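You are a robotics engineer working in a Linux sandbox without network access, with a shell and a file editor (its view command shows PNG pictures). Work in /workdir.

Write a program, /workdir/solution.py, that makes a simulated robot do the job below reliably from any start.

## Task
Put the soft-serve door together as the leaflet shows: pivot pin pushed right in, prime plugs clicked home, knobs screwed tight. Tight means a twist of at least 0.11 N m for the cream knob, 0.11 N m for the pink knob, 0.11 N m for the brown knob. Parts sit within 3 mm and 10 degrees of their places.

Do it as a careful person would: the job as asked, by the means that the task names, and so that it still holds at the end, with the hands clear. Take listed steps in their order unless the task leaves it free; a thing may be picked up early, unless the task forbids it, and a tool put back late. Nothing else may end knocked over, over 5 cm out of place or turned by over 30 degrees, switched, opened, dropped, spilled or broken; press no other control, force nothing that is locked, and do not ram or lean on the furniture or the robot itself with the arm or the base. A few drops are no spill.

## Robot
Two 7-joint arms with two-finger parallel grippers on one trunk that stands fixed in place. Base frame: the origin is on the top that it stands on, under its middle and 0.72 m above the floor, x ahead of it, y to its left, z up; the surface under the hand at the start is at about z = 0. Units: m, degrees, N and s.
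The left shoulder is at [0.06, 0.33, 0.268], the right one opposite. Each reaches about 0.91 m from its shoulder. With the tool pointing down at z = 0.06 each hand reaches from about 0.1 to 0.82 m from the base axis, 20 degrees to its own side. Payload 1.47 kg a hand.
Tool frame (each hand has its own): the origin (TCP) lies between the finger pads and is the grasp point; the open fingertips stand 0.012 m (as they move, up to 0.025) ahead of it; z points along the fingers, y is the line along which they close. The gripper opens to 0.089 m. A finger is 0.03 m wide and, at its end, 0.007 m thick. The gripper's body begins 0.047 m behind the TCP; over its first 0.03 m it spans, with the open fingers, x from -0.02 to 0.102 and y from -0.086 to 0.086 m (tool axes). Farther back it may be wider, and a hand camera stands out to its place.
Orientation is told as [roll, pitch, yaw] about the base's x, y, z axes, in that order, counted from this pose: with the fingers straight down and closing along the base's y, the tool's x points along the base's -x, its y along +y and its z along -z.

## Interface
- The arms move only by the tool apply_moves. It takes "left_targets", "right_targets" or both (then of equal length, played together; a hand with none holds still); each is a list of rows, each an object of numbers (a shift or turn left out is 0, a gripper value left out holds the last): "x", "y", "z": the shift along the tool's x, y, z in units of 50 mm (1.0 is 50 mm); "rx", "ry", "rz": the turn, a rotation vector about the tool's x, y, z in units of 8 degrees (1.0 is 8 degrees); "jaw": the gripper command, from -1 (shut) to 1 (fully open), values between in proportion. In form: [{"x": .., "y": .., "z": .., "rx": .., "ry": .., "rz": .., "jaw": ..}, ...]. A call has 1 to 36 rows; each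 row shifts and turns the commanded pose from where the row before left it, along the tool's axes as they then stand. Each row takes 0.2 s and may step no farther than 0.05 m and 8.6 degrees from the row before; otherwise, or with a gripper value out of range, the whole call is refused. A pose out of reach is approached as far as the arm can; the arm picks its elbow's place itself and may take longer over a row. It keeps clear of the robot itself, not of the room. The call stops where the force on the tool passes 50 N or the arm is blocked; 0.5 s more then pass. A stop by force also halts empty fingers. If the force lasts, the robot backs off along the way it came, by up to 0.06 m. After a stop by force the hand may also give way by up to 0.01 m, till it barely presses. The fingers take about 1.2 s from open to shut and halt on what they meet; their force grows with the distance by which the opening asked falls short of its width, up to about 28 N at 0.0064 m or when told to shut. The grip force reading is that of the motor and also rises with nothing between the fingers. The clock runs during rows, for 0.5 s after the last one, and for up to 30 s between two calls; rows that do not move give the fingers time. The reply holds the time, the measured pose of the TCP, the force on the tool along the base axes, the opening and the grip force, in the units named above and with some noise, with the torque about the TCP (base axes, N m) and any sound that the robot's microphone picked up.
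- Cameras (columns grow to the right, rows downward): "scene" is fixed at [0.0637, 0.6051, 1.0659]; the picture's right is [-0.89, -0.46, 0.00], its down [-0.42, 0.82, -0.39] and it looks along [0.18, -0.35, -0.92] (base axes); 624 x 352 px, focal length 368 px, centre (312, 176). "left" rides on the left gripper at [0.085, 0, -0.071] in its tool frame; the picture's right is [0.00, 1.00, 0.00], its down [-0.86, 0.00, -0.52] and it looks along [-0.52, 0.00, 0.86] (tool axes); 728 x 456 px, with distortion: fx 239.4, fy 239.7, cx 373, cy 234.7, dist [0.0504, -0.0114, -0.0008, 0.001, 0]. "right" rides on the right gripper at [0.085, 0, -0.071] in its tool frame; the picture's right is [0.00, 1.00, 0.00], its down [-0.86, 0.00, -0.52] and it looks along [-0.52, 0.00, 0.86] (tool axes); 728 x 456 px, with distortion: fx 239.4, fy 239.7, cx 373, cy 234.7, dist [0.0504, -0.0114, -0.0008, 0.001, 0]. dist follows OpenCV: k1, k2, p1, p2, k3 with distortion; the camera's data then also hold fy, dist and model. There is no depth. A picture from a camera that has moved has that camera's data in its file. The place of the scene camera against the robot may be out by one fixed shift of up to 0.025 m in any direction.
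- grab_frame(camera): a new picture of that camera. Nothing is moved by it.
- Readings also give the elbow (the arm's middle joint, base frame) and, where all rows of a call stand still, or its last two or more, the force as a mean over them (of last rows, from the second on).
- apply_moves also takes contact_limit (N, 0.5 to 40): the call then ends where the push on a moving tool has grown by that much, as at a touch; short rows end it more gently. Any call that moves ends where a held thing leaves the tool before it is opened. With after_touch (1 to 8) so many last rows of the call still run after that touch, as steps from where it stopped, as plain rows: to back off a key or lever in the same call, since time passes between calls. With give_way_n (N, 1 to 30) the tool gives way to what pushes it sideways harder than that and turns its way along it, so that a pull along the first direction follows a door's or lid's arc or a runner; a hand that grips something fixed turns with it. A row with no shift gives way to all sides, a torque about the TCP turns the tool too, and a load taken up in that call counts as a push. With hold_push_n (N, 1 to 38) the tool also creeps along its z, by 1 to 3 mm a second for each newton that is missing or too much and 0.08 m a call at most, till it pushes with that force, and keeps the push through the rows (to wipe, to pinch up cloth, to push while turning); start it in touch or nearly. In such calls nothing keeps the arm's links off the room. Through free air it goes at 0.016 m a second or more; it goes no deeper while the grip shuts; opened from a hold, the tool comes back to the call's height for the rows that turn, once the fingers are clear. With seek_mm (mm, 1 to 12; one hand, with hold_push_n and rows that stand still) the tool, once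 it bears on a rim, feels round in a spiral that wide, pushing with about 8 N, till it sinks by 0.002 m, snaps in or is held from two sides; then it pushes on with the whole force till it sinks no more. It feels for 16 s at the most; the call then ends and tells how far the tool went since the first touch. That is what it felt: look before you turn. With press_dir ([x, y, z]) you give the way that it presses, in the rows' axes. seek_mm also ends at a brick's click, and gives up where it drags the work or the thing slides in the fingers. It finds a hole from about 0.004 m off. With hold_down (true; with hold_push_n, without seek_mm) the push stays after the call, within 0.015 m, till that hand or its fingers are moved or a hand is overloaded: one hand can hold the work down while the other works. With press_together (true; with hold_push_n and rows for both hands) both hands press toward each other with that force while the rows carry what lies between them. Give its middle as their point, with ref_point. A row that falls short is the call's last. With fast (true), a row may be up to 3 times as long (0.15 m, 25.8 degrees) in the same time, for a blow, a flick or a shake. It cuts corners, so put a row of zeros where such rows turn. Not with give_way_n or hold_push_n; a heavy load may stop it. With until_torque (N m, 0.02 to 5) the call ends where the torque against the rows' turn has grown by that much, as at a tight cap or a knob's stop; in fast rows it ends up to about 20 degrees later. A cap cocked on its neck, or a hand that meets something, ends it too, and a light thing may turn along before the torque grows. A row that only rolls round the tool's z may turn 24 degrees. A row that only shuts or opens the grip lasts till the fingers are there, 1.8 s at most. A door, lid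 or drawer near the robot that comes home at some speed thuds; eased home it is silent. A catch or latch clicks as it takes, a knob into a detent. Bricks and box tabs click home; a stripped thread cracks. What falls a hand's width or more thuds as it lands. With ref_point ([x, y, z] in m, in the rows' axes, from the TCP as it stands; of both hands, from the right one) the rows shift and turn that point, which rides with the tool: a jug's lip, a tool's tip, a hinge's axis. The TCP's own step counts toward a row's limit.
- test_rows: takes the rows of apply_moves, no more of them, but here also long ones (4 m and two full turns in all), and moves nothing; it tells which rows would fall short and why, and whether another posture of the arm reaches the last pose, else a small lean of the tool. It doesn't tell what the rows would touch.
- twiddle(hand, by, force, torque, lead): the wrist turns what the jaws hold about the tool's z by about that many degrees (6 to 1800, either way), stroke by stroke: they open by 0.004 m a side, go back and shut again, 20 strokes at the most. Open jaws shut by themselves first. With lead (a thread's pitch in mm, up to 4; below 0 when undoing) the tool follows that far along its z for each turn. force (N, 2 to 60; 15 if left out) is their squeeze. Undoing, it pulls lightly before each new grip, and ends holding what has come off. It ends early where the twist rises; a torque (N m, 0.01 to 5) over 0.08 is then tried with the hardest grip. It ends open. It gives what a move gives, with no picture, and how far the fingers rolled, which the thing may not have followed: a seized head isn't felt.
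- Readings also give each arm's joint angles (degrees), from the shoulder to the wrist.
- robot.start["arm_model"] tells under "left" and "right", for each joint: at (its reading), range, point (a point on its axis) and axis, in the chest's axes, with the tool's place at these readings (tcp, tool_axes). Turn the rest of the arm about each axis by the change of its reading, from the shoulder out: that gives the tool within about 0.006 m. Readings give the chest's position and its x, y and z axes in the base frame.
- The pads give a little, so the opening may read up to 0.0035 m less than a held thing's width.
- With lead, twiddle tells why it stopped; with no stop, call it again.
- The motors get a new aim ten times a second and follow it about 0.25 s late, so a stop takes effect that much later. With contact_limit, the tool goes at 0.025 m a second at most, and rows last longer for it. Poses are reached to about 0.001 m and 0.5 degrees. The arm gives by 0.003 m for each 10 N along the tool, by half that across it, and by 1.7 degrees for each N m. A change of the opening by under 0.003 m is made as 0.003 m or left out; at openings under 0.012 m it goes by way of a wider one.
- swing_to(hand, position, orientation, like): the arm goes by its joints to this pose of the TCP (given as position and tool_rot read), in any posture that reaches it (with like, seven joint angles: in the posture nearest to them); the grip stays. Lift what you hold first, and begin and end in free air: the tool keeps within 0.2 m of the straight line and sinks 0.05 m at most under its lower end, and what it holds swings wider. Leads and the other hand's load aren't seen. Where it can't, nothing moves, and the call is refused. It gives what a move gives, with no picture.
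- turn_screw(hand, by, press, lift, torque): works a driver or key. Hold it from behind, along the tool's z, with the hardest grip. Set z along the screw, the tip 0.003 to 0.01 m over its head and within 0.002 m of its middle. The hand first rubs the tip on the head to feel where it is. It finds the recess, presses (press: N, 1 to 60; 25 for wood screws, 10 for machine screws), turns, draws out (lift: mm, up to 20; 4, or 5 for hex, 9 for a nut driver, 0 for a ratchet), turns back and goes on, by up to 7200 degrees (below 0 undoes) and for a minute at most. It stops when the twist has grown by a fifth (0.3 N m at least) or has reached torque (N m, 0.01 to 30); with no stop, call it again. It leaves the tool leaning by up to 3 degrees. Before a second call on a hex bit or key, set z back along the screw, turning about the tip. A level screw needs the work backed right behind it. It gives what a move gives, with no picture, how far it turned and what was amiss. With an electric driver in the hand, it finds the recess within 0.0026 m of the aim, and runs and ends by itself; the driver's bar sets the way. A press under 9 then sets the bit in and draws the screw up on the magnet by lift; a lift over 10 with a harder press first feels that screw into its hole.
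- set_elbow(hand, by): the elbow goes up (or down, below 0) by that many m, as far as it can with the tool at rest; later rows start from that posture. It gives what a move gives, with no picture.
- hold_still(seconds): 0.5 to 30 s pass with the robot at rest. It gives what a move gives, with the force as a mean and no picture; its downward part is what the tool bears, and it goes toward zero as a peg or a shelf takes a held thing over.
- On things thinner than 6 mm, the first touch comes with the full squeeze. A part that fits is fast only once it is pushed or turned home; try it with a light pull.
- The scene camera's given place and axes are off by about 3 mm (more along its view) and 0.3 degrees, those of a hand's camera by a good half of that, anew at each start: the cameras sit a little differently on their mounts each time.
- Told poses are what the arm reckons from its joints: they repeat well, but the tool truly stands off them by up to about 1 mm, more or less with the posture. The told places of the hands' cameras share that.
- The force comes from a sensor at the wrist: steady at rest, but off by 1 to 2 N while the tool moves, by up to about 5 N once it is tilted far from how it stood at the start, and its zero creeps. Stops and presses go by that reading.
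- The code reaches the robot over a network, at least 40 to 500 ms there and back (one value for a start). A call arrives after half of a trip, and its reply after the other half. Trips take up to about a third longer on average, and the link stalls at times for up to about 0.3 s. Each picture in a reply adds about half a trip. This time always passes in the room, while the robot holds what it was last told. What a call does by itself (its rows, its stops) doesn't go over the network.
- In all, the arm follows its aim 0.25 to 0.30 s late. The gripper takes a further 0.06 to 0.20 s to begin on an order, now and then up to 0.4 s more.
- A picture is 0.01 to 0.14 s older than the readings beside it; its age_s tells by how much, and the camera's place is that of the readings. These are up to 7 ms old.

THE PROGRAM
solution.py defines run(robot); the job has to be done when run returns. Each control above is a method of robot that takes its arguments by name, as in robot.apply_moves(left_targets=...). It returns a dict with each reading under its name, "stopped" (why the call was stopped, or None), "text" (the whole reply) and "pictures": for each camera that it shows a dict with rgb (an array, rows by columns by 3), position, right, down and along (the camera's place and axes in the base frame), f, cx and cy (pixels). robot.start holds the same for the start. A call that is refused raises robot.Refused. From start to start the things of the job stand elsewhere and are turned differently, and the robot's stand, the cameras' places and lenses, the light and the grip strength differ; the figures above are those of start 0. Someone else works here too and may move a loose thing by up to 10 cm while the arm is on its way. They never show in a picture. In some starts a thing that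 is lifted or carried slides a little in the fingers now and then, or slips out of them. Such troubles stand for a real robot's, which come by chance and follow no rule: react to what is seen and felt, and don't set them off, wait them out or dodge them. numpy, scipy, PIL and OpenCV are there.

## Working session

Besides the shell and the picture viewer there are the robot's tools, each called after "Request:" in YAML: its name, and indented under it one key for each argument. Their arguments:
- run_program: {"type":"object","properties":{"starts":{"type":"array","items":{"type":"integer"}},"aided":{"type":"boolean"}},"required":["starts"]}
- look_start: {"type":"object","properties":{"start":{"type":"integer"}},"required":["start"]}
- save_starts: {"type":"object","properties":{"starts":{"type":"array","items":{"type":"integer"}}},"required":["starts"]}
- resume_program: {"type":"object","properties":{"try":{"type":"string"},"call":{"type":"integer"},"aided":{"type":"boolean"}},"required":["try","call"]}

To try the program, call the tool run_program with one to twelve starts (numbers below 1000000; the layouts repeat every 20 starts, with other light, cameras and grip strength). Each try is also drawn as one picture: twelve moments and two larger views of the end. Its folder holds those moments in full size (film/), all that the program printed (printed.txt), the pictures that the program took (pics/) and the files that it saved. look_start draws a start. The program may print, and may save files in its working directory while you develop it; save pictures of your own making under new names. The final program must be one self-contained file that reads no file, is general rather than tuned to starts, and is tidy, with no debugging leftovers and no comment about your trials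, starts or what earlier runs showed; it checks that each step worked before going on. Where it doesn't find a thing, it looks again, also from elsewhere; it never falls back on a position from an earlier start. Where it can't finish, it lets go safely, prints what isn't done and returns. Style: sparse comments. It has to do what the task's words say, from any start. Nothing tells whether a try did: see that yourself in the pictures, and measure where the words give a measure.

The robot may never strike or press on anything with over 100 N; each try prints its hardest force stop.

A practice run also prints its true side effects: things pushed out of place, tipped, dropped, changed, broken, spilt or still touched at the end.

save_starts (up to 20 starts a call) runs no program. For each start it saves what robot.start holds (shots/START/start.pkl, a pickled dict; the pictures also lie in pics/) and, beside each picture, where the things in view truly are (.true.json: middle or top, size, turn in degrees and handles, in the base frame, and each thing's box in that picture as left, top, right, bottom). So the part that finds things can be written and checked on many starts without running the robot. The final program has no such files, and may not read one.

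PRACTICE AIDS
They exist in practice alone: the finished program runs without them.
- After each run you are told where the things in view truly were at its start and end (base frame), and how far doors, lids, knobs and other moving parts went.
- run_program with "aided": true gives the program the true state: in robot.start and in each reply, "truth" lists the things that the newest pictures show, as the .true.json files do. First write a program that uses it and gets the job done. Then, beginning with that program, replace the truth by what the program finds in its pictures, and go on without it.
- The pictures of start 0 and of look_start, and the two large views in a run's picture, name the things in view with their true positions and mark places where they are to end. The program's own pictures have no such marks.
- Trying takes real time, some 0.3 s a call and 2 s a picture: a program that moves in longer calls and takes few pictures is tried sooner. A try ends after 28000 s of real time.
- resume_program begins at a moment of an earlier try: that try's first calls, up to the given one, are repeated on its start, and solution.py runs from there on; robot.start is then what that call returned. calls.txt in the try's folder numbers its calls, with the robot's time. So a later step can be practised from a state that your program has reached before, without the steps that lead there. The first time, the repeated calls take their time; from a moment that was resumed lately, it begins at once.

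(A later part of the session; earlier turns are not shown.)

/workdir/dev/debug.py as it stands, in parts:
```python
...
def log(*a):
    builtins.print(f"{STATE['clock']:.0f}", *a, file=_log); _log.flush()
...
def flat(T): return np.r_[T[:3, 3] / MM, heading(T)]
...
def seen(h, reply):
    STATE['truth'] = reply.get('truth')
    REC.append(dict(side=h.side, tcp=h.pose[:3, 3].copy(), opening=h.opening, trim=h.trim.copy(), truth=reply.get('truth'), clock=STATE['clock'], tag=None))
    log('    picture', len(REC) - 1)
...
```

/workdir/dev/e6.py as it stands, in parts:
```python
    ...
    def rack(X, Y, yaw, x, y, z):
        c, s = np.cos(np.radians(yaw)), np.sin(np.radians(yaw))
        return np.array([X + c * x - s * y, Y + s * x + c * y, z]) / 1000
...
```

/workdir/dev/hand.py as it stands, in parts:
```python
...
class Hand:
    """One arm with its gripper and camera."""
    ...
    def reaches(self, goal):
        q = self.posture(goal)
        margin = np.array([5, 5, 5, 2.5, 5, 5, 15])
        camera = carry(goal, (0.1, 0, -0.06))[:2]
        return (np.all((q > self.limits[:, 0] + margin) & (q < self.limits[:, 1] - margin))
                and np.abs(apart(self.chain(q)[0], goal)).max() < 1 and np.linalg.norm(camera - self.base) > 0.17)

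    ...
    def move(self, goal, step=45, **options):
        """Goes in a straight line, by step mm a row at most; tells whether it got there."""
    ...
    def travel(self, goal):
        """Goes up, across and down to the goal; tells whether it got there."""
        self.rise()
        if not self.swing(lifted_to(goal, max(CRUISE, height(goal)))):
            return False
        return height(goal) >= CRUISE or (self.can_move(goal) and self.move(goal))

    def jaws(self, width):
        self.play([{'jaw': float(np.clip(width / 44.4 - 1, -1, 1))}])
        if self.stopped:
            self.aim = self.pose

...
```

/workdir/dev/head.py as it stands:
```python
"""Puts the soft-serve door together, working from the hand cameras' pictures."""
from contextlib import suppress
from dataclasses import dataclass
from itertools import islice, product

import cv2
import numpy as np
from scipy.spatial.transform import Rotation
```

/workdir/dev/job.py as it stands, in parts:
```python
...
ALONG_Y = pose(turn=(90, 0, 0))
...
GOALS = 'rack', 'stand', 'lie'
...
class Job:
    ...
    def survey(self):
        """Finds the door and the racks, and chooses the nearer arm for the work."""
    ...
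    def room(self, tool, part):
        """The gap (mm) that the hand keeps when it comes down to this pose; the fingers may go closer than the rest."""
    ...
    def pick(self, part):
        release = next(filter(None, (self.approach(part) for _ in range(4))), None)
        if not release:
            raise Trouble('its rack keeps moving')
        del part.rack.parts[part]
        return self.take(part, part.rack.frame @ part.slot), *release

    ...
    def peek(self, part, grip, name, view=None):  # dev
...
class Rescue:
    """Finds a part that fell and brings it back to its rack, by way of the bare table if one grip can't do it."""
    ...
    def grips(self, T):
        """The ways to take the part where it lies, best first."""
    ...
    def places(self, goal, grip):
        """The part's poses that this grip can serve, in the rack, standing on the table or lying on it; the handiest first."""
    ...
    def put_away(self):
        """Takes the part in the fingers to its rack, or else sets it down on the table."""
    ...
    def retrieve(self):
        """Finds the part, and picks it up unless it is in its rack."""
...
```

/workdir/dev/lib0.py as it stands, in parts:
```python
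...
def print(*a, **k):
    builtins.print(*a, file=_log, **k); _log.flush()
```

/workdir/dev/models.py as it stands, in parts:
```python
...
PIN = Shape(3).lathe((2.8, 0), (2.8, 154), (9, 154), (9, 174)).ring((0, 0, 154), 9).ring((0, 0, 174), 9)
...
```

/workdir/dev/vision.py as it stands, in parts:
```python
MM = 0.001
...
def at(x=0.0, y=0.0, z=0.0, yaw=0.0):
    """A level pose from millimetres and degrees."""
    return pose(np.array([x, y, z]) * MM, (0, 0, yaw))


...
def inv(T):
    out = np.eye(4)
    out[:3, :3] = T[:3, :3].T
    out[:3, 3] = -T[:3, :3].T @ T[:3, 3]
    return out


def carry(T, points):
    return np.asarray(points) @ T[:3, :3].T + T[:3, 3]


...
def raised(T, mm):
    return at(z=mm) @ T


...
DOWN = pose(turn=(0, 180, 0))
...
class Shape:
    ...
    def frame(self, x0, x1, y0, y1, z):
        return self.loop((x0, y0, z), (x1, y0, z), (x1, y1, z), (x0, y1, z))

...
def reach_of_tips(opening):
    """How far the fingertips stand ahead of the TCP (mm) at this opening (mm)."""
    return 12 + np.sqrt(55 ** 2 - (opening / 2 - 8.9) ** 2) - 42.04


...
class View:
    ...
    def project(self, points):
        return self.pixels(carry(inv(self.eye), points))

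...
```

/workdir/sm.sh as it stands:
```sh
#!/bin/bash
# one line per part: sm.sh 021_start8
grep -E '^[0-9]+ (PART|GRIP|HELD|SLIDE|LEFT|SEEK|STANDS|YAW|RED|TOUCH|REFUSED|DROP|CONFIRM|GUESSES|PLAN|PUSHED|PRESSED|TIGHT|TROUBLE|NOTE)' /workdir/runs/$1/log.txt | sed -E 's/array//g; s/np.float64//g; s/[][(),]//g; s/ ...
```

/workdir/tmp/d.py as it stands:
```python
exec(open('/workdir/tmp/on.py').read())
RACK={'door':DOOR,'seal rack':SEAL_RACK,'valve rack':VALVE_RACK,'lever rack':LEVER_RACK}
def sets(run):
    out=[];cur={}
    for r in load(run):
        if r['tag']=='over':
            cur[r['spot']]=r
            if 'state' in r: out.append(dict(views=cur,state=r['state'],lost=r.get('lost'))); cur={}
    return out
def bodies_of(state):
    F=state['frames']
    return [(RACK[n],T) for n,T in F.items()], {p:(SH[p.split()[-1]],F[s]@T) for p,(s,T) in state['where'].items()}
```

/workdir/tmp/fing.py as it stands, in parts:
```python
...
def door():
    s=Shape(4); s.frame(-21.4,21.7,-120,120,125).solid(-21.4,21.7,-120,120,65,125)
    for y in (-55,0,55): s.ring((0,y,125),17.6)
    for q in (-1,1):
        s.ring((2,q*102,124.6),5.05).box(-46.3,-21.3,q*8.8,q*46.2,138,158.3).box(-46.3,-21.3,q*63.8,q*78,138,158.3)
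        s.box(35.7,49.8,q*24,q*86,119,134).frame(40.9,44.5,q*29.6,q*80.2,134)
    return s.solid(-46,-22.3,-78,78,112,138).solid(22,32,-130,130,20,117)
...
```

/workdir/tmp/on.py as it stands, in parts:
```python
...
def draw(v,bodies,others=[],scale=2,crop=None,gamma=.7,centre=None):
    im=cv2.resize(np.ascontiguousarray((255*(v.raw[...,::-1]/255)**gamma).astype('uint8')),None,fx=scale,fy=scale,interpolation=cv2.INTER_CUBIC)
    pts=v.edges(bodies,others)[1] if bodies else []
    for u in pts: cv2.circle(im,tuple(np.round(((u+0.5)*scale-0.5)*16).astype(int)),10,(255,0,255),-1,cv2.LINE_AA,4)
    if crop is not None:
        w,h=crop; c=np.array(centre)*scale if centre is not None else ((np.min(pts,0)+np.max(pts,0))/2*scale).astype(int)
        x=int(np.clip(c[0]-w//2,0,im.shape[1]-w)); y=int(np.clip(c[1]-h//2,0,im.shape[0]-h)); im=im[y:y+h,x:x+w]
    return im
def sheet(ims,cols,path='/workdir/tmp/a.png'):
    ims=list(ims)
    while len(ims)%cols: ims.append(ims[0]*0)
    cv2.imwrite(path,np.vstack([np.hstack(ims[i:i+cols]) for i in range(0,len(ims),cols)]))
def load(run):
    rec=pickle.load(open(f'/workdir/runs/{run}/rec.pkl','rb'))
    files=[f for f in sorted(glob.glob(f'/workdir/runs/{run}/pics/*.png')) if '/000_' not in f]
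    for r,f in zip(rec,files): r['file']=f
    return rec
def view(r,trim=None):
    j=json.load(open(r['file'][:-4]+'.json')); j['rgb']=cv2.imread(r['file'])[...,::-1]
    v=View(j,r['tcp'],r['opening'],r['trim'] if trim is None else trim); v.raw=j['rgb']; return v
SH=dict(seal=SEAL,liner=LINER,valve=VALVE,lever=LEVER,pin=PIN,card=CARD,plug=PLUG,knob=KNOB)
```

View /workdir/tmp/a.png

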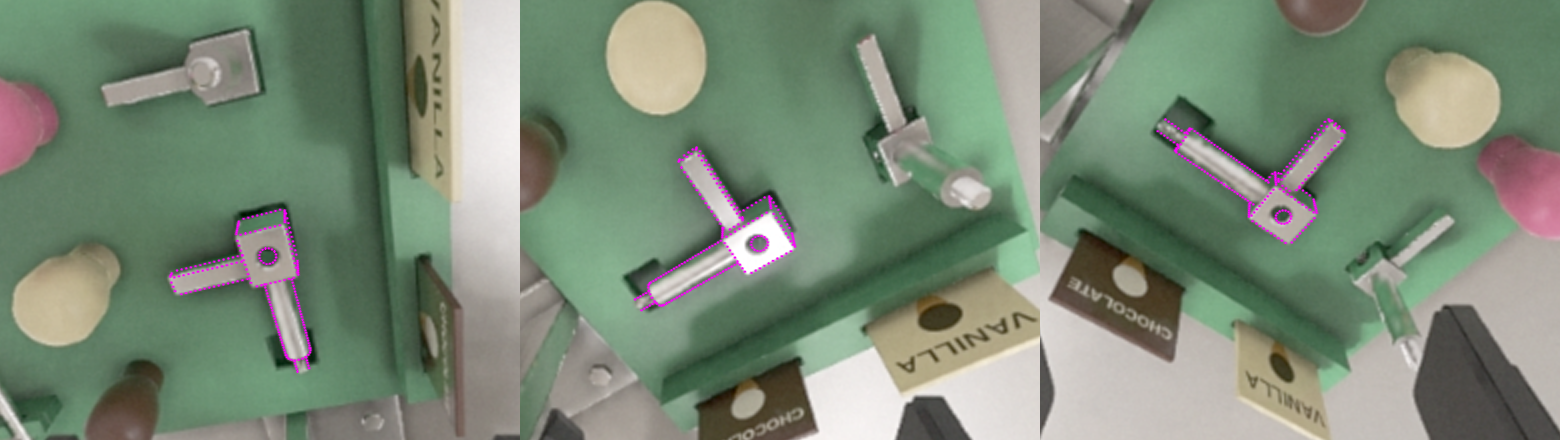

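```bash
cd /workdir; sed -n "$(grep -n 'PART pivot pin' runs/044_start121/log.txt | cut -d: -f1),\$p" runs/044_start121/log.txt | grep -vE 'travel|REFIT|rise|close_ups|overview' | cut -c1-150 | sed -E 's/q \[.*\]//; s/ +/ /g' | grep -v ' picture' | head -90; cat > tmp/c2.py <<'E'
import sys
exec(open('/workdir/tmp/d.py').read())
rec=load(sys.argv[1]); name=sys.argv[2]
idx=[i for i,r in enumerate(rec) if r['tag']=='high' and name in r['part']]
print(idx)
ims=[]
for i in idx[:12]:
    r=rec[i]; v=view(r); sh=SH[r['part'].split()[-1]]
    ims.append(draw(v,[(sh,v.tool@inv(r['grip']))],[],1,(300,456),centre=(373,228)))
sheet(ims,6)
E
python3 tmp/c2.py 044_start121 pin
```

```text
508 PART pivot pin
508 GRIP [ 0. 0. 0. 18.8 0. 69. ]
515 jaws<approach [324.1 -38.5 145.2 0. 0.1 102.8] w 22.0 0.0 F [-0.4, -0.3, 0.0] 
516 move<approach [324.1 -38.5 145.3 -0.1 0.1 102.7] w 22.0 0.1 F [-0.3, -0.2, 0.1] 
519 move<approach [324.2 -38.8 75.2 -0. -0. 102.7] w 22.0 0.2 F [-0.3, -0.7, 0.2] 
520 move<approach [324.2 -38.8 75.5 -0.1 0.1 102.7] w 22.0 0.0 F [-0.4, -0.6, 0.1] 
522 move<approach [324.3 -38.8 50. -0. -0. 102.7] w 22.0 0.1 F [-0.2, -0.4, 0.1] 
523 jaws<take [324.3 -38.8 50. -0. -0. 102.7] w 5.6 27.0 F [-0.1, -0.4, 0.0] 
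524 move<take [324.6 -38.6 70.4 -0. -0. 102.8] w 5.6 26.7 F [-0.5, -0.5, -0.4] 
529 move<insert [203. 56.8 194.9 0.1 -0.1 90.3] w 5.6 27.1 F [-0.5, -0.4, -0.3] 
529 SLIDE [-0. 17. 1.4 9.5 0. 0. ] [0.42, 0.46]
531 move<insert [203.4 59.2 164.5 -0.1 9.4 90.2] w 5.6 26.9 F [-0.4, -0.1, -0.4] 
532 move<insert [203.8 62.8 164.5 -0.1 9.4 90.2] w 5.6 26.8 F [-0.4, -0.5, -0.5] 
534 move<insert [203.1 72.7 165.1 -0.2 9.9 90.3] w 5.6 27.4 F [-0.8, -1.3, -0.4] stopped in row 6 (left hand)
534 LEFT 81.9
535 move<insert [203.8 59.6 164.1 0.2 9.6 89.8] w 5.6 26.6 F [-0.5, -0.4, -0.2] 
536 move<insert [203.3 60.2 193.9 0.2 9.6 89.9] w 5.6 27.2 F [-0.8, -1.0, -0.6] 
537 move<insert [217. 33.6 329.6 0.2 9.5 89.9] w 5.6 27.1 F [-0.5, -0.5, -0.5] 
539 move<insert [203.1 60.1 194.5 0.2 9.7 89.9] w 5.6 26.8 F [-0.4, -0.4, -0.3] 
541 move<insert [203.3 60. 163.8 0.2 9.6 89.9] w 5.6 27.2 F [-0.1, -0.4, -0.3] 
542 move<insert [203.6 63.7 165.1 0.2 9.6 89.9] w 5.6 27.0 F [-0.3, -0.4, -0.4] 
543 move<insert [203.1 72.6 164.6 0.2 9.7 89.9] w 5.6 27.0 F [-0.6, -2.2, -0.2] stopped in row 6 (left hand)
543 LEFT 82.0
561 seek<insert [205.6 73.3 164.2 1. 9.6 89.9] w 5.9 26.4 F [0.8, -6.1, 0.6] the left tool went since the f
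561 SEEK 81.3
562 move<insert [202. 61.8 163.4 -0.9 9.5 90.1] w 5.6 26.8 F [-0.3, -0.2, 0.0] 
562 move<insert [201.7 62.1 193. -0.8 9.5 90.2] w 5.6 27.1 F [-0.5, -0.3, -0.5] 
564 move<insert [213.9 34.7 327.8 -0.8 9.4 90.2] w 5.6 27.2 F [-0.1, -0.5, -0.2] 
565 move<insert [202.1 61.3 192.9 -0.8 9.6 90.1] w 5.6 26.8 F [-0.3, -0.5, -0.4] 
565 SLIDE [ 0. -9.9 0.5 -5.5 -0. -0. ] [0.47, 0.48]
568 move<insert [202.3 60. 163.4 -0.9 4. 90.2] w 5.6 26.6 F [-0.5, -0.1, -0.3] 
569 move<insert [202.4 63.6 163.5 -0.9 4. 90.2] w 5.6 27.2 F [-0.7, -0.5, -0.6] 
570 move<insert [202.3 70.4 163.3 -0.9 4. 90.2] w 5.6 27.4 F [-0.2, -1.5, -0.2] stopped in row 5 (left hand)
570 LEFT 82.6
587 seek<insert [202.8 71.6 161.1 0.2 4.4 90.4] w 5.9 26.9 F [1.2, -5.3, -0.9] the left tool went since the 
587 SEEK 81.4
604 seek<insert [204.3 71.7 163.8 1.3 4.3 90.6] w 5.9 27.4 F [-1.4, -5.2, -0.3] the left tool went since the
604 SEEK 81.3
605 move<insert [203. 59.5 163. -0.9 3.5 90. ] w 5.6 27.1 F [-0.3, -0.4, -0.5] 
606 move<insert [202.2 60.2 193.6 -0.9 3.5 90.1] w 5.6 27.0 F [-0.1, -0.7, -0.9] 
608 move<insert [213.7 31.6 328.7 -0.9 3.5 90. ] w 5.6 26.6 F [-0.2, -0.4, -0.6] 
609 move<insert [202.9 59.6 193.5 -0.9 3.6 90.1] w 5.6 27.2 F [-0.4, -0.1, -0.4] 
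611 move<insert [202.9 59.6 163.5 -0.9 3.5 90. ] w 5.6 26.8 F [-0.7, -0.5, -0.6] 
612 move<insert [203.1 63.7 163.2 -0.9 3.5 90.1] w 5.6 27.4 F [-0.7, -0.5, -0.4] 
614 move<insert [203.3 71.4 163.8 -0.9 3.8 90.2] w 5.6 26.8 F [-0.8, -2.1, -0.6] stopped in row 6 (left hand)
614 LEFT 81.6
631 seek<insert [205.7 71.8 164.6 -0.2 3.7 89.8] w 5.6 27.7 F [-0.2, -5.4, 1.2] the left tool went since the 
631 SEEK 81.2
632 move<insert [203. 59.9 162.4 -1. 3.8 90.2] w 5.6 27.0 F [-0.4, -0.2, -0.5] 
633 move<insert [202.7 60.3 192.8 -0.9 3.8 90.3] w 5.6 27.0 F [-0.5, -0.6, -0.6] 
633 NOTE stuck
636 PLAN rack [324. -38. 50. 0. 4. 103.]
640 move<insert [324.9 -38.4 102.3 0.1 3.9 102.7] w 5.6 26.9 F [-0.3, -0.5, -0.1] 
642 move<insert [324.4 -37.7 71.8 0.1 3.8 102.7] w 5.6 26.9 F [-0.7, -0.5, -0.2] 
643 move<insert [324.3 -38. 68. 0.1 3.8 102.7] w 5.6 27.1 F [-0.4, -0.3, -0.3] 
646 move<insert [324.7 -38.2 51.5 0.1 3.5 102.7] w 5.6 26.7 F [-0.7, -0.2, 1.5] stopped in row 11 (left hand)
646 LEFT 1.6
647 jaws<insert [324.6 -38.1 51.5 -0.2 3.9 102.7] w 19.9 0.0 F [-0.6, -0.6, 0.3] 
651 jaws<retrieve [324.2 -38.2 330.3 -0.3 4. 102.7] w 88.6 0.0 F [-0.8, -0.5, 0.0] 
654 FIND lever rack [197.7 -47. -0.5 12.8] [(np.float64(0.85), 423), (np.float64(0.85), 423), (np.float64(0.85), 423)]
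670 CONFIRM 0.73 [322. -23. 34.] 91 e None
670 GRIP [ 0. 0. 0. 18.8 0. 69. ]
678 jaws<approach [323.5 -37.9 145. -0. -0. 102.8] w 21.7 0.0 F [-0.6, -0.2, -0.2] 
679 move<approach [324.3 -38.6 146.1 -0. -0. 102.8] w 21.7 0.1 F [-0.7, -0.3, 0.1] 
682 move<approach [324.3 -38.5 75.7 -0. -0. 102.8] w 21.7 0.1 F [-0.4, -0.4, 0.4] 
683 move<approach [324.1 -38.6 75.6 -0. -0. 102.8] w 21.7 0.2 F [-0.5, -0.2, 0.3] 
685 move<approach [324.5 -38.6 50.4 0. -0.1 102.8] w 21.7 0.1 F [-0.7, 0.0, 0.3] 
686 jaws<take [324.5 -38.6 50.4 0. -0.1 102.8] w 5.6 27.0 F [-0.6, -0.1, 0.2] 
687 move<take [324.3 -38.6 70.6 0. -0.1 102.8] w 5.6 27.5 F [-0.6, -0.2, -0.4] 
692 move<insert [203.6 57. 195.1 -0.1 -0. 90.2] w 5.6 27.0 F [-0.7, -0.2, -0.2] 
692 SLIDE [ 0. -12. -0. 0. 0. 0.] [0.39, 0.39]
694 move<insert [203.2 57.3 177.1 0. -0.1 90.2] w 5.6 27.1 F [-0.8, -0.2, -0.4] 
695 move<insert [203.8 61.1 177. 0. -0. 90.2] w 5.6 26.8 F [-0.3, -0.2, -0.1] 
698 move<insert [203.2 89.6 178.2 0. -0. 90.2] w 5.6 27.2 F [-0.6, -1.1, -0.1] stopped in row 14 (left hand
698 LEFT 62.7
700 move<insert [203.1 56.8 176.9 -0.1 -0. 90.1] w 5.6 26.7 F [-0.5, -0.4, -0.2] 
701 move<insert [203.2 57.5 206.8 0. -0.1 90.2] w 5.6 27.1 F [-0.7, -0.1, -0.2] 
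702 move<insert [217.7 31.1 330.2 0. -0.1 90.2] w 5.6 27.1 F [-0.6, -0.4, -0.5] 
703 move<insert [203.3 57.3 208.1 -0.1 -0. 90.1] w 5.6 27.0 F [-0.8, -0.3, -0.4] 
705 move<insert [203.3 57.4 177.2 0. -0.1 90.2] w 5.6 26.8 F [-0.8, -0.1, -0.3] 
706 move<insert [203.7 61. 177.1 0. -0. 90.2] w 5.6 26.7 F [-0.5, 0.0, -0.6] 
710 move<insert [203.8 89.3 177.9 0. -0. 90.2] w 5.6 26.8 F [-0.9, -1.9, -0.6] stopped in row 14 (left hand
710 LEFT 63.1
726 seek<insert [208.2 145.3 179.6 -0.1 -2.1 86.7] w 5.9 26.6 F [-0.8, -0.2, -0.4] the left tool went since the
726 SEEK 7.1
727 jaws<insert [208.5 144.8 179.5 -0.1 -2.1 86.7] w 19.9 0.1 F [-0.5, -0.3, 0.1] heard: thud
728 move<push_pin [208.2 143.5 217.8 -0.4 -1.8 86.7] w 19.9 0.1 F [-0.7, -0.4, 0.2] 
729 move<push_pin [203.4 43.6 215.9 -0.1 -0. 90. ] w 19.9 0.0 F [-0.5, -0.1, 0.0] 
730 jaws<push_pin [203.4 43.8 215.8 -0.1 0.1 90.1] w 0.0 22.4 F [-0.6, -0.1, -0.1] 
732 move<push_pin [203.2 43.8 177.3 -0.1 -0. 90. ] w 0.0 22.6 F [-0.7, -0.3, 0.1] 
[95, 99, 103, 107, 111, 120, 124, 143, 158, 162, 181, 190]
```

View /workdir/tmp/a.png

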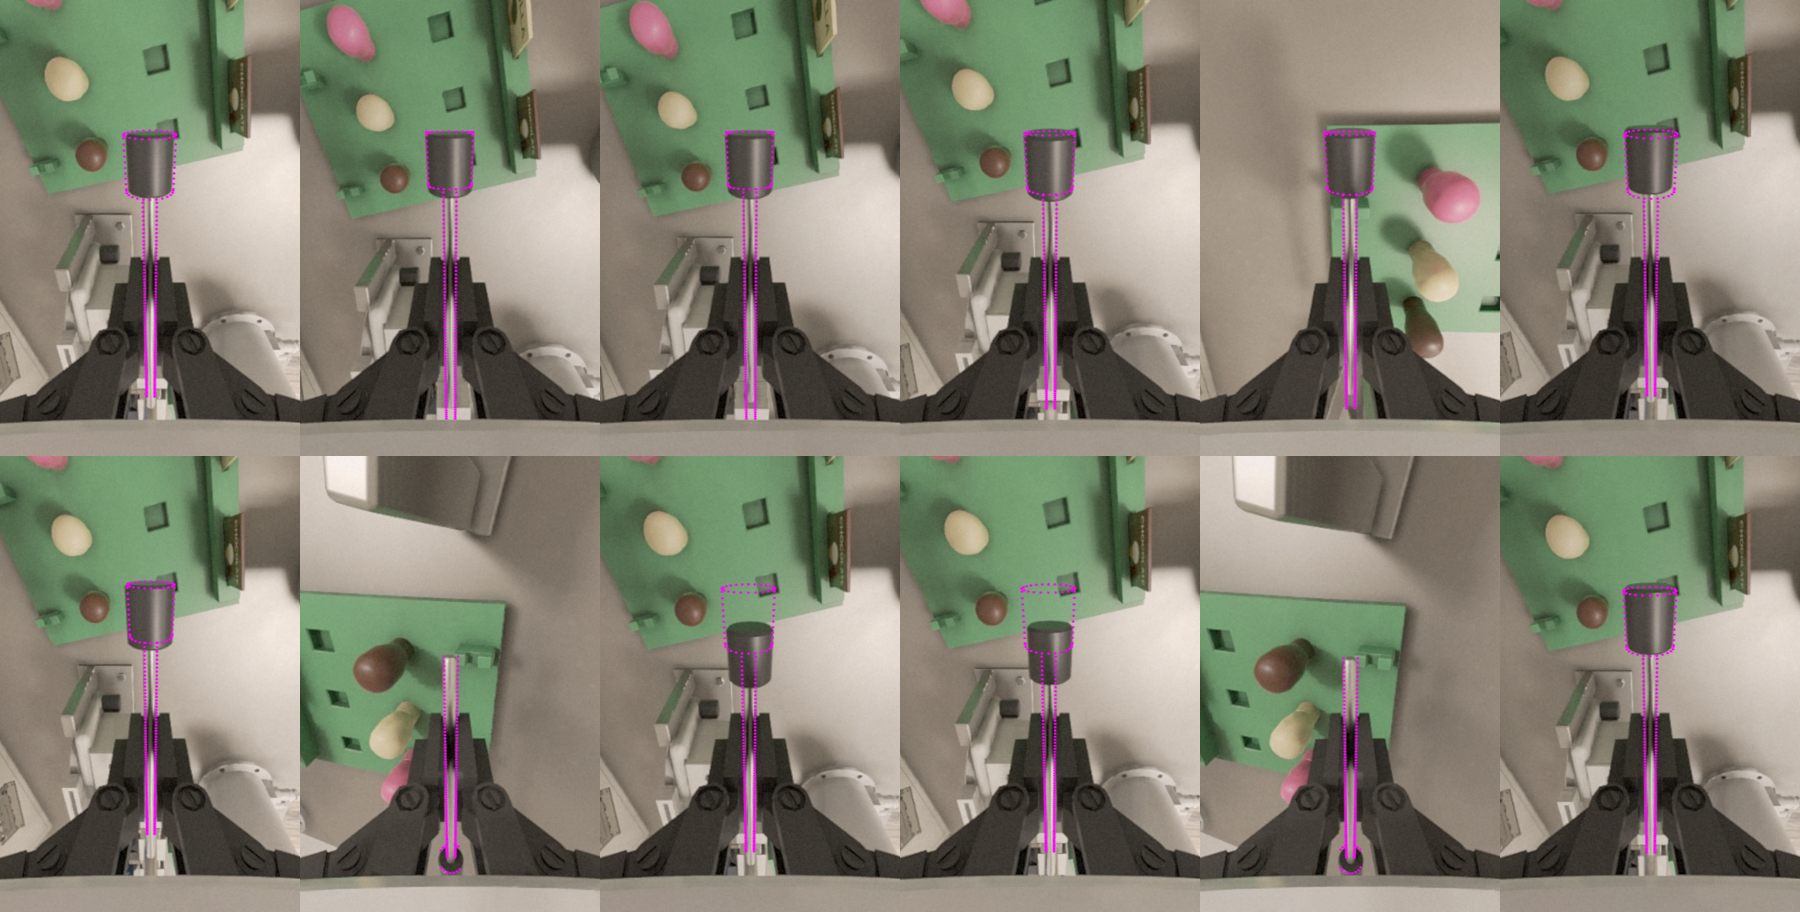

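```bash
cd /workdir; python3 - <<'E'
import glob,re,numpy as np
for f in sorted(glob.glob('runs/0[2-3]*/log.txt')):
    part=None; seen=set()
    if f.startswith(('runs/025','runs/039','runs/028','runs/029')): continue
    for l in open(f):
        if ' PART ' in l: part=l.split(' PART ')[1].strip()
        if 'left the tool' in l: print(f[5:-8],part,'DROP',l.split('w ')[0][:90])
        m=re.match(r'\d+ HELD (\w+) \[(.*)\] (-?\d+) (.*)',l)
        if m and m[1]=='high':
            d=np.array(m[2].split(),float); yaw=int(m[3]); tilt=float(m[4])
            sort=part.split()[-1] if part else ''
            if sort=='seal': 
                big=np.linalg.norm(d)>5
            else: big=np.linalg.norm(d)>2.2 or (sort in('lever','valve','card') and abs((yaw+90)%180-90)>3) or (sort!='pin' and tilt>2.5)
            if big and part not in seen: seen.add(part); print(f[5:-8],part,d,yaw,tilt)
E
for s in 100 101 102 103 104 105 106 107 108 109 110 111; do W=600 ./sm.sh 040_start$s | grep -E 'NOTE|SLIDE' | sed "s/^/$s /" | cut -c1-220; done; grep -h 'left the tool' runs/04[04]*/log.txt | cut -c1-100
```

```text
022_start0 middle valve DROP 373     move<pick [ 137.3  529.5  129.1    0.     0.2 -159.1] 
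022_start1 pivot pin DROP 583     move<insert [202.6 109.5 196.   -0.9   2.2  90.3] 
022_start14 vanilla card DROP 626     move<insert [298.5 -73.3 326.3   0.5   0.2  90.6] 
022_start19 pink knob DROP 764     move<rise [ 201.5 -196.9  329.3    0.5    0.3    9.1] 
022_start9 right seal DROP 110     jaws<pick [ 377.4  -30.8   40.3    0.2    0.  -174.7] 
030_start11 None DROP 309     move<rise [351.7 -90.  240.2  -0.1   0.1 179.9] 
033_start21 right lever [-0.5 -0.2 11.5] 0 0.0
033_start23 right liner [ 1.6  1.3 -1.4] 0 0.0
033_start30 right valve [0.7 0.7 7.6] 0 1.0
033_start30 left lever [ 0.7 -0.7  0.1] 5 1.0
100 r plug:GRIP 30 11 0 3.9 -30 12 |SLIDE -1.8 -1.1 0.2 -1.8 3 0 0.43 0.49|L 8.8|SEEK -5.5|PRESSED 10 1.1 1.1 -7 False|PRESSED 13 1.1 1 -6.5 False|PRESSED 16 0.1 0 -2.9 False|PRESSED 19 0.2 0.1 -0.2 True|S 1 0.79 0.79|
101 m lever:|SLIDE 0 0 0 0 0 5 0.39 0.52|L 0.6|S -0.5 0.73 0.73|
102 m lever:|NOTE it slipped out of the fingers||S -3 0.31 0.31|TROUBLE it is not to be seen|
104 r valve:GRIP 50 11 0 68.4 0 8 |SLIDE 0 0 0 0 0 4 0.39 0.4|L 1.0|S 0.5 0.63 0.63|YAW -2.8|S 0.5 0.67 0.67|YAW -0.6|
104 l lever:|SLIDE 0 0 0 0 0 -3 0.32 0.42|L 3.5|SEEK 0.0|S 0.5 0.71 0.71|
106 v card:GRIP -90 0 0 59.9 0 0 |L 27.4|SEEK 16.3|SEEK 15.6|L 26.3|SEEK 15.7|SEEK 15.2|L 15.4|SEEK 14.8|L 14.9|SEEK 14.2|NOTE stuck|L 13.6|SEEK 12.6|L 12.7|SEEK 11.8|L 12.2|SEEK 11.4|L 11.3|SEEK 10.4|TROUBLE it does not
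107 m seal:|NOTE it slipped out of the fingers||RED 489 0.7 -2.2||RED 319 0.7 -0.9|L -0.2|RED 613 -1.6 -5.3|
107 r plug:|SLIDE -1.7 0 0.1 0 3 0 0.43 0.5|L 8.5|SEEK -6.5|PRESSED 10 0.7 0.9 -5.6 False|PRESSED 13 0.9 1.4 -5.3 False|PRESSED 16 1 0.6 -4.7 False|PRESSED 19 0.8 0.4 0.5 True|S 2 0.77 0.77|
107 b knob:|SLIDE -1.7 0 0 0 3 0 0.66 0.75|L 0.4|TIGHT 2080|S 0.5 0.83 0.83|
110 l lever:|L 14.7|SEEK 3.2|SEEK 2.9|SLIDE 2.1 0 0.1 0 -3.5 0 0.34 0.38|L 3.4|SEEK -0.4|S -0.5 0.71 0.71|
110 m lever:|SLIDE 0 0 0 0 0 5.5 0.38 0.5|L 0.1|S 0.5 0.77 0.77|
110 r plug:GRIP 90 6 0 6.5 -90 12 |SLIDE 0 -2.1 0.1 -3.5 0 0 0.51 0.52|L 9.1|SEEK -5.7|PRESSED 10 1.1 1.4 -6.2 False|PRESSED 13 1 1.6 -5.7 False|PRESSED 16 1.2 1.7 -5.5 False|PRESSED 19 0.7 0.9 -0.1 True|S 1.5 0.77 0.77|
111 l plug:|SLIDE -2.6 0 0.1 0 4.5 0 0.36 0.45|L 7.8|SEEK -6.0|PRESSED 10 1.6 -1.4 -6.4 False|PRESSED 13 2 -1.5 -5.9 False|PRESSED 16 1.7 -0.7 -0.2 True|S 1.5 0.91 0.91|
423     move<rise [175.3 -65.4 275.8  -0.1   0.1 154.5] w 0.0 21.9 F [0.5, 0.0, -0.9] q [ 71 -13   3
121     jaws<pick [361.  458.4  39.7   0.1   0.1 164.2] w 19.8 1.9 F [-0.7, 0.3, 0.0] q [-22  -3  -1
538     move<rise [ 267.6 -494.6  223.5    0.     0.3  178.3] w 0.0 22.8 F [0.0, -0.6, 0.1] q [-38 -
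1060     swing<travel<insert [ 357.7 -461.1  344.1    0.6    0.1 -169.7] w 0.0 21.1 F [0.2, -0.6, -0
907     move<rise [323.7 -38.8 267.3   0.1   0.3 102.6] w 0.0 21.0 F [-0.3, -0.6, 0.4] q [ 44  -5  1
520     move<rise [ 280.6 -136.5  289.1   -0.1    0.1   64.1] w 0.0 23.0 F [0.2, -0.6, 0.5] q [ 60  
1029     swing<travel<<genexpr> [307.   22.1 340.6   0.2  -0.2 129. ] w 0.0 22.9 F [2.5, 2.0, 0.2] q
```

```bash
cd /workdir; cat tmp/plan.py; ls shots | head -30; ls runs | awk -F_ '{print $1}' | uniq -c | tail -22 | tr '\n' ' '
```

```text
import pickle,sys,time,json,glob
src=''.join(open(f'/workdir/dev/{f}.py').read() for f in ('head','vision','models','hand','job'))
exec(src)
np.set_printoptions(precision=1,suppress=True,linewidth=200)
LAST=[]
def log(*a): LAST.append(a)
def note(*a): pass
class R: pass
def layout(s):
    r=R(); r.start=pickle.load(open(f'/workdir/shots/{s}/start.pkl','rb'))
    things=[t for f in glob.glob(f'/workdir/shots/{s}/pics/*.true.json') for t in json.load(open(f))['things']]
    def mid(name):
        c={tuple(t['centre']):t['yaw']+90 for t in things if t['name']==name}
        p=np.array(sorted(c,key=lambda p:p[1]))*1000
        if len(p)<3: print('  only',len(p),name)
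        m=p[len(p)//2,:2] if len(p)==3 else p[0,:2]
        return at(*m,0,list(c.values())[0])
    job=Job(r); left=r.start['left_position'][1]>0.3
    job.door.frame=at(235.3,250 if left else -150 if s==14 else -250)
    for rack,F in zip(job.racks,(mid('spout seal'),mid('draw valve'),mid('draw lever')@at(-15.5))): rack.frame=F
    job.hand,job.spare=[Hand(r,x) for x in (('left','right') if left else ('right','left'))]
    return job
if __name__=='__main__':
  for s in map(int,sys.argv[1:]):
    job=layout(s); out=[]; t=time.time()
    for part in job.todo:
        g=next(job.plans(part),None)
        if g is None: out.append(f'{part.name}: NONE'); seat=part.seat
        else:
            w=LAST[-1][1]; seat=g[1]
            if (w[0] and part.sort!='card') or w[1] or w[2] or w[3]<6 or w[4] or w[5]>part.kind.shorts[0]+(part.sort=='seal'): out.append(f'{part.name} {w}')
        del part.rack.parts[part]; job.door.parts[part]=seat
    print(s,round(time.time()-t),'; '.join(out).replace('  ',' ').replace('  ',' ').replace('. ',' '))
0
1
10
11
12
13
14
15
16
17
18
19
2
3
4
5
6
7
8
9
      1 023       1 024       2 025       4 026       1 027       1 028       1 029       1 030       1 031       1 032      12 033       1 034       1 035       1 036       1 037       1 038       4 039      12 040       4 041       4 042       4 043      12 044 
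```

```bash
cd /workdir; cat > tmp/off2.py <<'E'
import pickle,sys,time,json,glob
exec(open('/workdir/tmp/d.py').read())
exec(''.join(open(f'/workdir/dev/{f}.py').read() for f in ('hand','job')))
np.set_printoptions(precision=1,suppress=True,linewidth=200)
LAST=[]
def log(*a): LAST.append(a)
def note(*a): pass
def brief(T): return np.r_[T[:3, 3] / MM, Rotation.from_matrix((T @ DOWN)[:3, :3]).as_euler('xyz', degrees=True)]
class R: pass
def job_of(st):
    r=R(); r.start=pickle.load(open('/workdir/shots/0/start.pkl','rb'))
    job=Job(r); stands={s.name:s for s in (job.door,*job.racks)}
    for n,T in st['frames'].items(): stands[n].frame=T; stands[n].parts={}
    job.named={p.name:p for p in job.todo}
    for n,(s,T) in st['where'].items(): stands[s].parts[job.named[n]]=T
    left=job.door.frame[1,3]>0
    job.hand,job.spare=[Hand(r,x) for x in (('left','right') if left else ('right','left'))]
    return job
E
cat > tmp/c3.py <<'E'
exec(open('/workdir/tmp/off2.py').read())
rec=load('044_start112'); r=rec[91]; job=job_of(r['state']); part=job.named[r['part']]; T=r['found']
res=Rescue(job,part); t=time.time(); G=res.grips(T); print(len(G),time.time()-t,[flat(s) for s in res.spots])
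print(flat(job.racks[2].frame), carry(T,[(0,0,.047),(0,0,0),(0.04,0,0.015)])*1000)
for g in G[:20]: print(brief(T@g),round(job.room(T@g,part),1),job.hand.reaches(T@g),[next(res.places(goal,g),None) is not None for goal in GOALS])
E
python3 tmp/c3.py
```

```text
0 4.809086561203003 [array([ 475.2, -650. ,    0.1,    0. ]), array([515.1, 150. ,   0. ,   0. ])]
[ 267.3 -494.2   -0.3   -1.6] [[ 267.1 -454.5   21.6]
 [ 267.8 -501.4   24.7]
 [ 307.6 -485.8   23. ]]
```

```bash
cd /workdir
cat > dev/e24.py <<'E'


def run(robot):
    job = Job(robot)
    job.survey()
    hand = job.hand
    part = job.todo[12]
    for depth, tips in ((7, 103), (13, 103), (7, 103), (13, 103), (7, 103), (13, 103), (7, 80), (13, 80)):
        log('PART', depth, tips)
        part.grip = lambda *a: inv(ALONG_Y) @ at(0, -tips, -depth, 90) @ DOWN @ at(z=-reach_of_tips(6))
        try:
            job.plans = lambda part: iter([(part.grip(), part.seat, 69)])
            grip, seat, short = job.pick(part)
            job.peek(part, grip, 'low')
            hand.travel(raised(job.door.frame @ seat @ at(z=165) @ grip, 30))
            job.peek(part, grip, 'high')
            r = robot.hold_still(seconds=1); log('NOTE', r[hand.side + '_force'], r[hand.side + '_moment'])
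            hand.travel(raised(part.rack.frame @ part.slot @ grip, 30))
            job.peek(part, grip, 'back')
            hand.move(part.rack.frame @ part.slot @ grip, contact_limit=4)
            hand.jaws(22)
            r = robot.hold_still(seconds=1); log('NOTE', r[hand.side + '_force'], r[hand.side + '_moment'])
            part.rack.parts[part] = part.slot; job.held = None
        except Lost as l:
            log('NOTE', l); job.held = None; part.rack.parts.pop(part, None)
            try:
                for _ in range(8):
                    if job.held: Rescue(job, part).put_away()
                    elif part in part.rack.parts: break
                    else: Rescue(job, part).retrieve()
            except Trouble: return
E
./mk.sh head.py debug.py vision.py models.py search.py hand.py job.py e24.py
```

```text
(no output)
```

Request:
run_program:
  starts: [121,122]
  aided: true

```text
start 121: the program ran to its end; ended at 294 s after 271 calls; force stops 0; side effects: none; picture: runs/045_start121/film.png
truly, at the start (base frame, m): spout seal middle [0.327, 0.556, 0.021], turned -109.0 degrees; spout liner middle [0.108, 0.602, 0.052], turned -76.0 degrees; draw valve middle [0.055, 0.589, 0.048], turned -76.0 degrees; draw lever middle [0.201, 0.009, 0.042], turned -77.0 degrees; spout seal middle [0.309, 0.504, 0.021], turned -109.0 degrees; spout liner middle [0.121, 0.549, 0.052], turned -76.0 degrees; draw valve middle [0.067, 0.536, 0.048], turned -76.0 degrees; draw lever middle [0.213, -0.044, 0.042], turned -77.0 degrees; spout seal middle [0.291, 0.452, 0.021], turned -109.0 degrees; spout liner middle [0.134, 0.495, 0.052], turned -76.0 degrees; draw valve middle [0.08, 0.482, 0.048], turned -76.0 degrees; draw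 lever middle [0.225, -0.098, 0.042], turned -77.0 degrees; pivot pin middle [0.321, -0.023, 0.032], turned 26.0 degrees; vanilla card middle [0.153, -0.099, 0.045], turned -77.0 degrees; chocolate card middle [0.136, -0.021, 0.045], turned -77.0 degrees; cream knob middle [0.266, -0.032, 0.039], turned -77.0 degrees
truly, at the end (base frame, m): spout seal middle [0.327, 0.556, 0.021], turned -109.0 degrees; spout liner middle [0.108, 0.602, 0.052], turned -76.0 degrees; draw valve middle [0.055, 0.589, 0.048], turned -76.0 degrees; draw lever middle [0.201, 0.01, 0.042], turned -77.0 degrees; spout seal middle [0.309, 0.504, 0.021], turned -109.0 degrees; spout liner middle [0.121, 0.549, 0.052], turned -76.0 degrees; draw valve middle [0.067, 0.536, 0.048], turned -76.0 degrees; draw lever middle [0.213, -0.044, 0.042], turned -77.0 degrees; spout seal middle [0.291, 0.452, 0.021], turned -109.0 degrees; spout liner middle [0.134, 0.495, 0.052], turned -76.0 degrees; draw valve middle [0.08, 0.482, 0.048], turned -76.0 degrees; draw lever middle [0.225, -0.098, 0.042], turned -77.0 degrees; pivot pin middle [0.322, -0.024, 0.032], turned 33.0 degrees; vanilla card middle [0.153, -0.099, 0.045], turned -77.0 degrees; chocolate card middle [0.136, -0.021, 0.045], turned -77.0 degrees; cream knob middle [0.267, -0.032, 0.039], turned -77.0 degrees

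start 122: the program ran to its end; ended at 341 s after 272 calls; force stops 0; side effects: none; picture: runs/045_start122/film.png
truly, at the start (base frame, m): spout seal middle [0.232, 0.609, 0.021], turned -89.0 degrees; spout liner middle [0.119, 0.59, 0.052], turned -83.0 degrees; draw valve middle [0.065, 0.584, 0.048], turned -83.0 degrees; draw lever middle [0.213, -0.021, 0.042], turned -115.0 degrees; spout seal middle [0.233, 0.554, 0.021], turned -89.0 degrees; spout liner middle [0.126, 0.536, 0.052], turned -83.0 degrees; draw valve middle [0.071, 0.529, 0.048], turned -83.0 degrees; draw lever middle [0.19, -0.071, 0.042], turned -115.0 degrees; spout seal middle [0.233, 0.499, 0.021], turned -89.0 degrees; spout liner middle [0.133, 0.481, 0.052], turned -83.0 degrees; draw valve middle [0.078, 0.475, 0.048], turned -83.0 degrees; draw lever middle [0.166, -0.121, 0.042], turned -115.0 degrees; pivot pin middle [0.287, -0.121, 0.032], turned -12.0 degrees; cream knob middle [0.239, -0.095, 0.039], turned -115.0 degrees; pink knob middle [0.215, -0.144, 0.039], turned -115.0 degrees; brown knob middle [0.262, -0.045, 0.039], turned -115.0 degrees
truly, at the end (base frame, m): spout seal middle [0.232, 0.609, 0.021], turned -89.0 degrees; spout liner middle [0.119, 0.59, 0.052], turned -83.0 degrees; draw valve middle [0.065, 0.584, 0.048], turned -83.0 degrees; draw lever middle [0.214, -0.022, 0.042], turned -115.0 degrees; spout seal middle [0.233, 0.554, 0.021], turned -89.0 degrees; spout liner middle [0.126, 0.536, 0.052], turned -83.0 degrees; draw valve middle [0.071, 0.529, 0.048], turned -83.0 degrees; draw lever middle [0.19, -0.071, 0.042], turned -115.0 degrees; spout seal middle [0.233, 0.499, 0.021], turned -89.0 degrees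; spout liner middle [0.133, 0.481, 0.052], turned -83.0 degrees; draw valve middle [0.078, 0.475, 0.048], turned -83.0 degrees; draw lever middle [0.166, -0.121, 0.042], turned -115.0 degrees; pivot pin middle [0.288, -0.121, 0.032], turned -10.0 degrees; vanilla card middle [0.109, -0.077, 0.045], turned -115.0 degrees; chocolate card middle [0.143, -0.005, 0.045], turned -115.0 degrees; cream knob middle [0.239, -0.095, 0.039], turned -115.0 degrees
```

```bash
cd /workdir; for s in 121 122; do grep -E '^[0-9]+ (PART|HELD|NOTE|PLAN)' runs/045_start$s/log.txt | cut -d' ' -f2- | tr -s ' ' | awk '/^PART/{printf "\n"} {printf "%s | ",$0}'; done
```

```text
PART 7 103 | HELD low [ 0.4 -0.2 -0. ] -103 90 | HELD high [ 1. -0.5 0.3] 178 94 | NOTE [-0.2, 0.0, -0.2] [0.01, -0.03, -0.01] | HELD back [ 0.7 -0.1 -0.1] 179 94 | NOTE [-0.1, 0.0, -0.2] [-0.01, -0.02, 0.0] | 
PART 13 103 | HELD low [ 0.8 -0.2 -0.1] 89 90 | HELD high [0.7 0.3 0.7] 160 92 | NOTE [-0.2, -0.1, -0.2] [0.03, -0.03, 0.0] | HELD back [1.3 0.1 0.3] 163 92 | NOTE [-0.1, -0.2, -0.1] [0.02, -0.02, 0.0] | 
PART 7 103 | HELD low [ 1. -0.1 0.7] 89 90 | HELD high [ 0.9 -0.7 0.7] 72 90 | NOTE [0.0, 0.0, -0.7] [0.01, 0.0, 0.0] | HELD back [ 0.7 -0.2 0.2] 95 90 | NOTE [-0.2, -0.2, -0.2] [0.03, -0.03, -0.01] | 
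PART 13 103 | HELD low [ 2. -0.6 0.7] 103 90 | HELD high [ 1.9 -0.3 0.7] 97 90 | NOTE [0.0, -0.3, -0.5] [0.05, 0.0, -0.01] | HELD back [ 1.8 -0.5 0.4] 115 90 | NOTE [0.0, -0.2, -0.1] [0.03, 0.0, 0.0] | 
PART 7 103 | HELD low [ 2.4 -0.5 0.5] 105 90 | HELD high [ 2.1 -0.6 0.4] 71 90 | NOTE [0.0, -0.1, -0.3] [0.02, -0.01, 0.0] | HELD back [ 1.5 -0.5 0.8] 135 90 | NOTE [-0.1, -0.1, 0.0] [0.02, -0.01, -0.01] | 
PART 13 103 | HELD low [ 1.3 -0.5 -2.2] -177 93 | HELD high [ 1.2 -0.3 -2.2] 180 93 | NOTE [-0.5, 0.0, -0.3] [0.01, -0.08, 0.0] | HELD back [ 0.7 -0.2 -1.3] -178 93 | NOTE [-0.4, -0.3, -0.1] [0.04, -0.07, 0.0] | 
PART 7 80 | HELD low [ 1.7 -0.3 0.3] -127 90 | HELD high [ 1.9 -0.7 1.2] 62 90 | NOTE [-0.4, 0.0, -0.5] [0.01, -0.06, 0.0] | HELD back [ 1.1 -0.1 1.2] -66 90 | NOTE [-0.3, -0.1, -0.2] [0.02, -0.04, 0.0] | 
PART 13 80 | HELD low [ 1.7 -0.8 0.2] 131 90 | HELD high [ 1.4 -0.5 0.8] 175 92 | NOTE [-0.2, -0.1, -0.5] [0.03, -0.04, 0.0] | HELD back [ 0.9 -0.1 1. ] 176 92 | NOTE [-0.1, -0.1, 0.0] [0.01, -0.02, -0.01] | 
PART 7 103 | HELD low [-0.5 -0.1 -0.5] -104 90 | HELD high [-0.1 0.2 -0. ] -102 90 | NOTE [0.2, 0.1, -0.3] [-0.01, 0.04, 0.01] | HELD back [-1. 0.3 1.1] -176 94 | NOTE [0.2, 0.0, 0.2] [-0.01, 0.04, 0.01] | 
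PART 13 103 | HELD low [-1. 0.5 0.7] 101 90 | HELD high [-0.6 0.9 0.2] 81 90 | NOTE [0.2, -0.2, -0.1] [0.03, 0.04, 0.01] | HELD back [-0.9 1.1 2.6] -177 94 | NOTE [0.1, -0.1, 0.3] [0.02, 0.01, 0.0] | 
PART 7 103 | HELD low [-0.2 0.2 0.6] -69 90 | HELD high [-0.3 0.6 0.5] -145 90 | NOTE [0.2, -0.2, -0.3] [0.03, 0.04, 0.01] | HELD back [-1.1 0.7 2.6] -179 92 | NOTE [0.1, -0.2, 0.2] [0.02, 0.02, 0.0] | 
PART 13 103 | HELD low [-2. 0. 0.4] -101 90 | HELD high [-1.6 0.6 1.1] -115 90 | NOTE [0.3, -0.2, -0.3] [0.03, 0.05, 0.01] | HELD back [-2.3 0. 1.1] -92 90 | NOTE [0.1, -0.2, 0.4] [0.02, 0.03, 0.0] | 
PART 7 103 | HELD low [-1.7 0.8 0.8] 86 90 | HELD high [-1.8 0.5 -0.1] 89 90 | NOTE [0.1, -0.4, -0.1] [0.06, 0.03, 0.01] | HELD back [-2.1 0.8 1.1] -70 90 | NOTE [0.0, -0.4, 0.5] [0.04, 0.0, 0.0] | 
PART 13 103 | HELD low [-1.2 0.1 0.6] -107 90 | HELD high [-1. -0.4 0.3] -128 90 | NOTE [0.0, -0.3, 0.0] [0.03, 0.01, 0.01] | HELD back [-0.5 0.2 0.6] -98 90 | NOTE [0.2, -0.4, 0.4] [0.05, 0.04, 0.0] | 
PART 7 80 | HELD low [-1.2 -0.1 0.7] 103 90 | HELD high [-0.9 -0.1 1.5] 128 90 | NOTE [0.0, -0.4, 0.1] [0.06, 0.01, 0.0] | HELD back [-0.6 0. 1. ] 144 90 | NOTE [-0.2, -0.5, 0.6] [0.06, -0.02, 0.0] | 
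PART 13 80 | HELD low [-0.1 -0.1 0.7] 107 90 | HELD high [ 0.6 -0.1 0.5] 131 90 | NOTE [0.0, -0.4, 0.0] [0.06, 0.01, 0.01] | HELD back [-0.5 -0.4 0.4] -117 90 | NOTE [-0.1, -0.4, 0.5] [0.04, -0.01, 0.0] | 
```

```bash
cd /workdir
cat > tmp/c4.py <<'E'
exec(open('/workdir/tmp/d.py').read())
ims=[];im2=[]
for run,ks in (('045_start121',(0,2,5)),('045_start122',(0,1,3))):
    rec=[r for r in load(run) if r['tag'] in('high',)]
    for k in ks:
        r=rec[k]; v=view(r); T=v.tool@inv(r['grip'])
        ims.append(draw(v,[(PIN,T)],[],4,(300,400),centre=v.project(carry(T,[(0,0,.162)]))[0]))
        im2.append(draw(v,[],[],6,(300,400),centre=v.project(carry(T,[(0,0,.0)]))[0]))
sheet(ims+im2,6)
E
python3 tmp/c4.py
```

```text
(no output)
```

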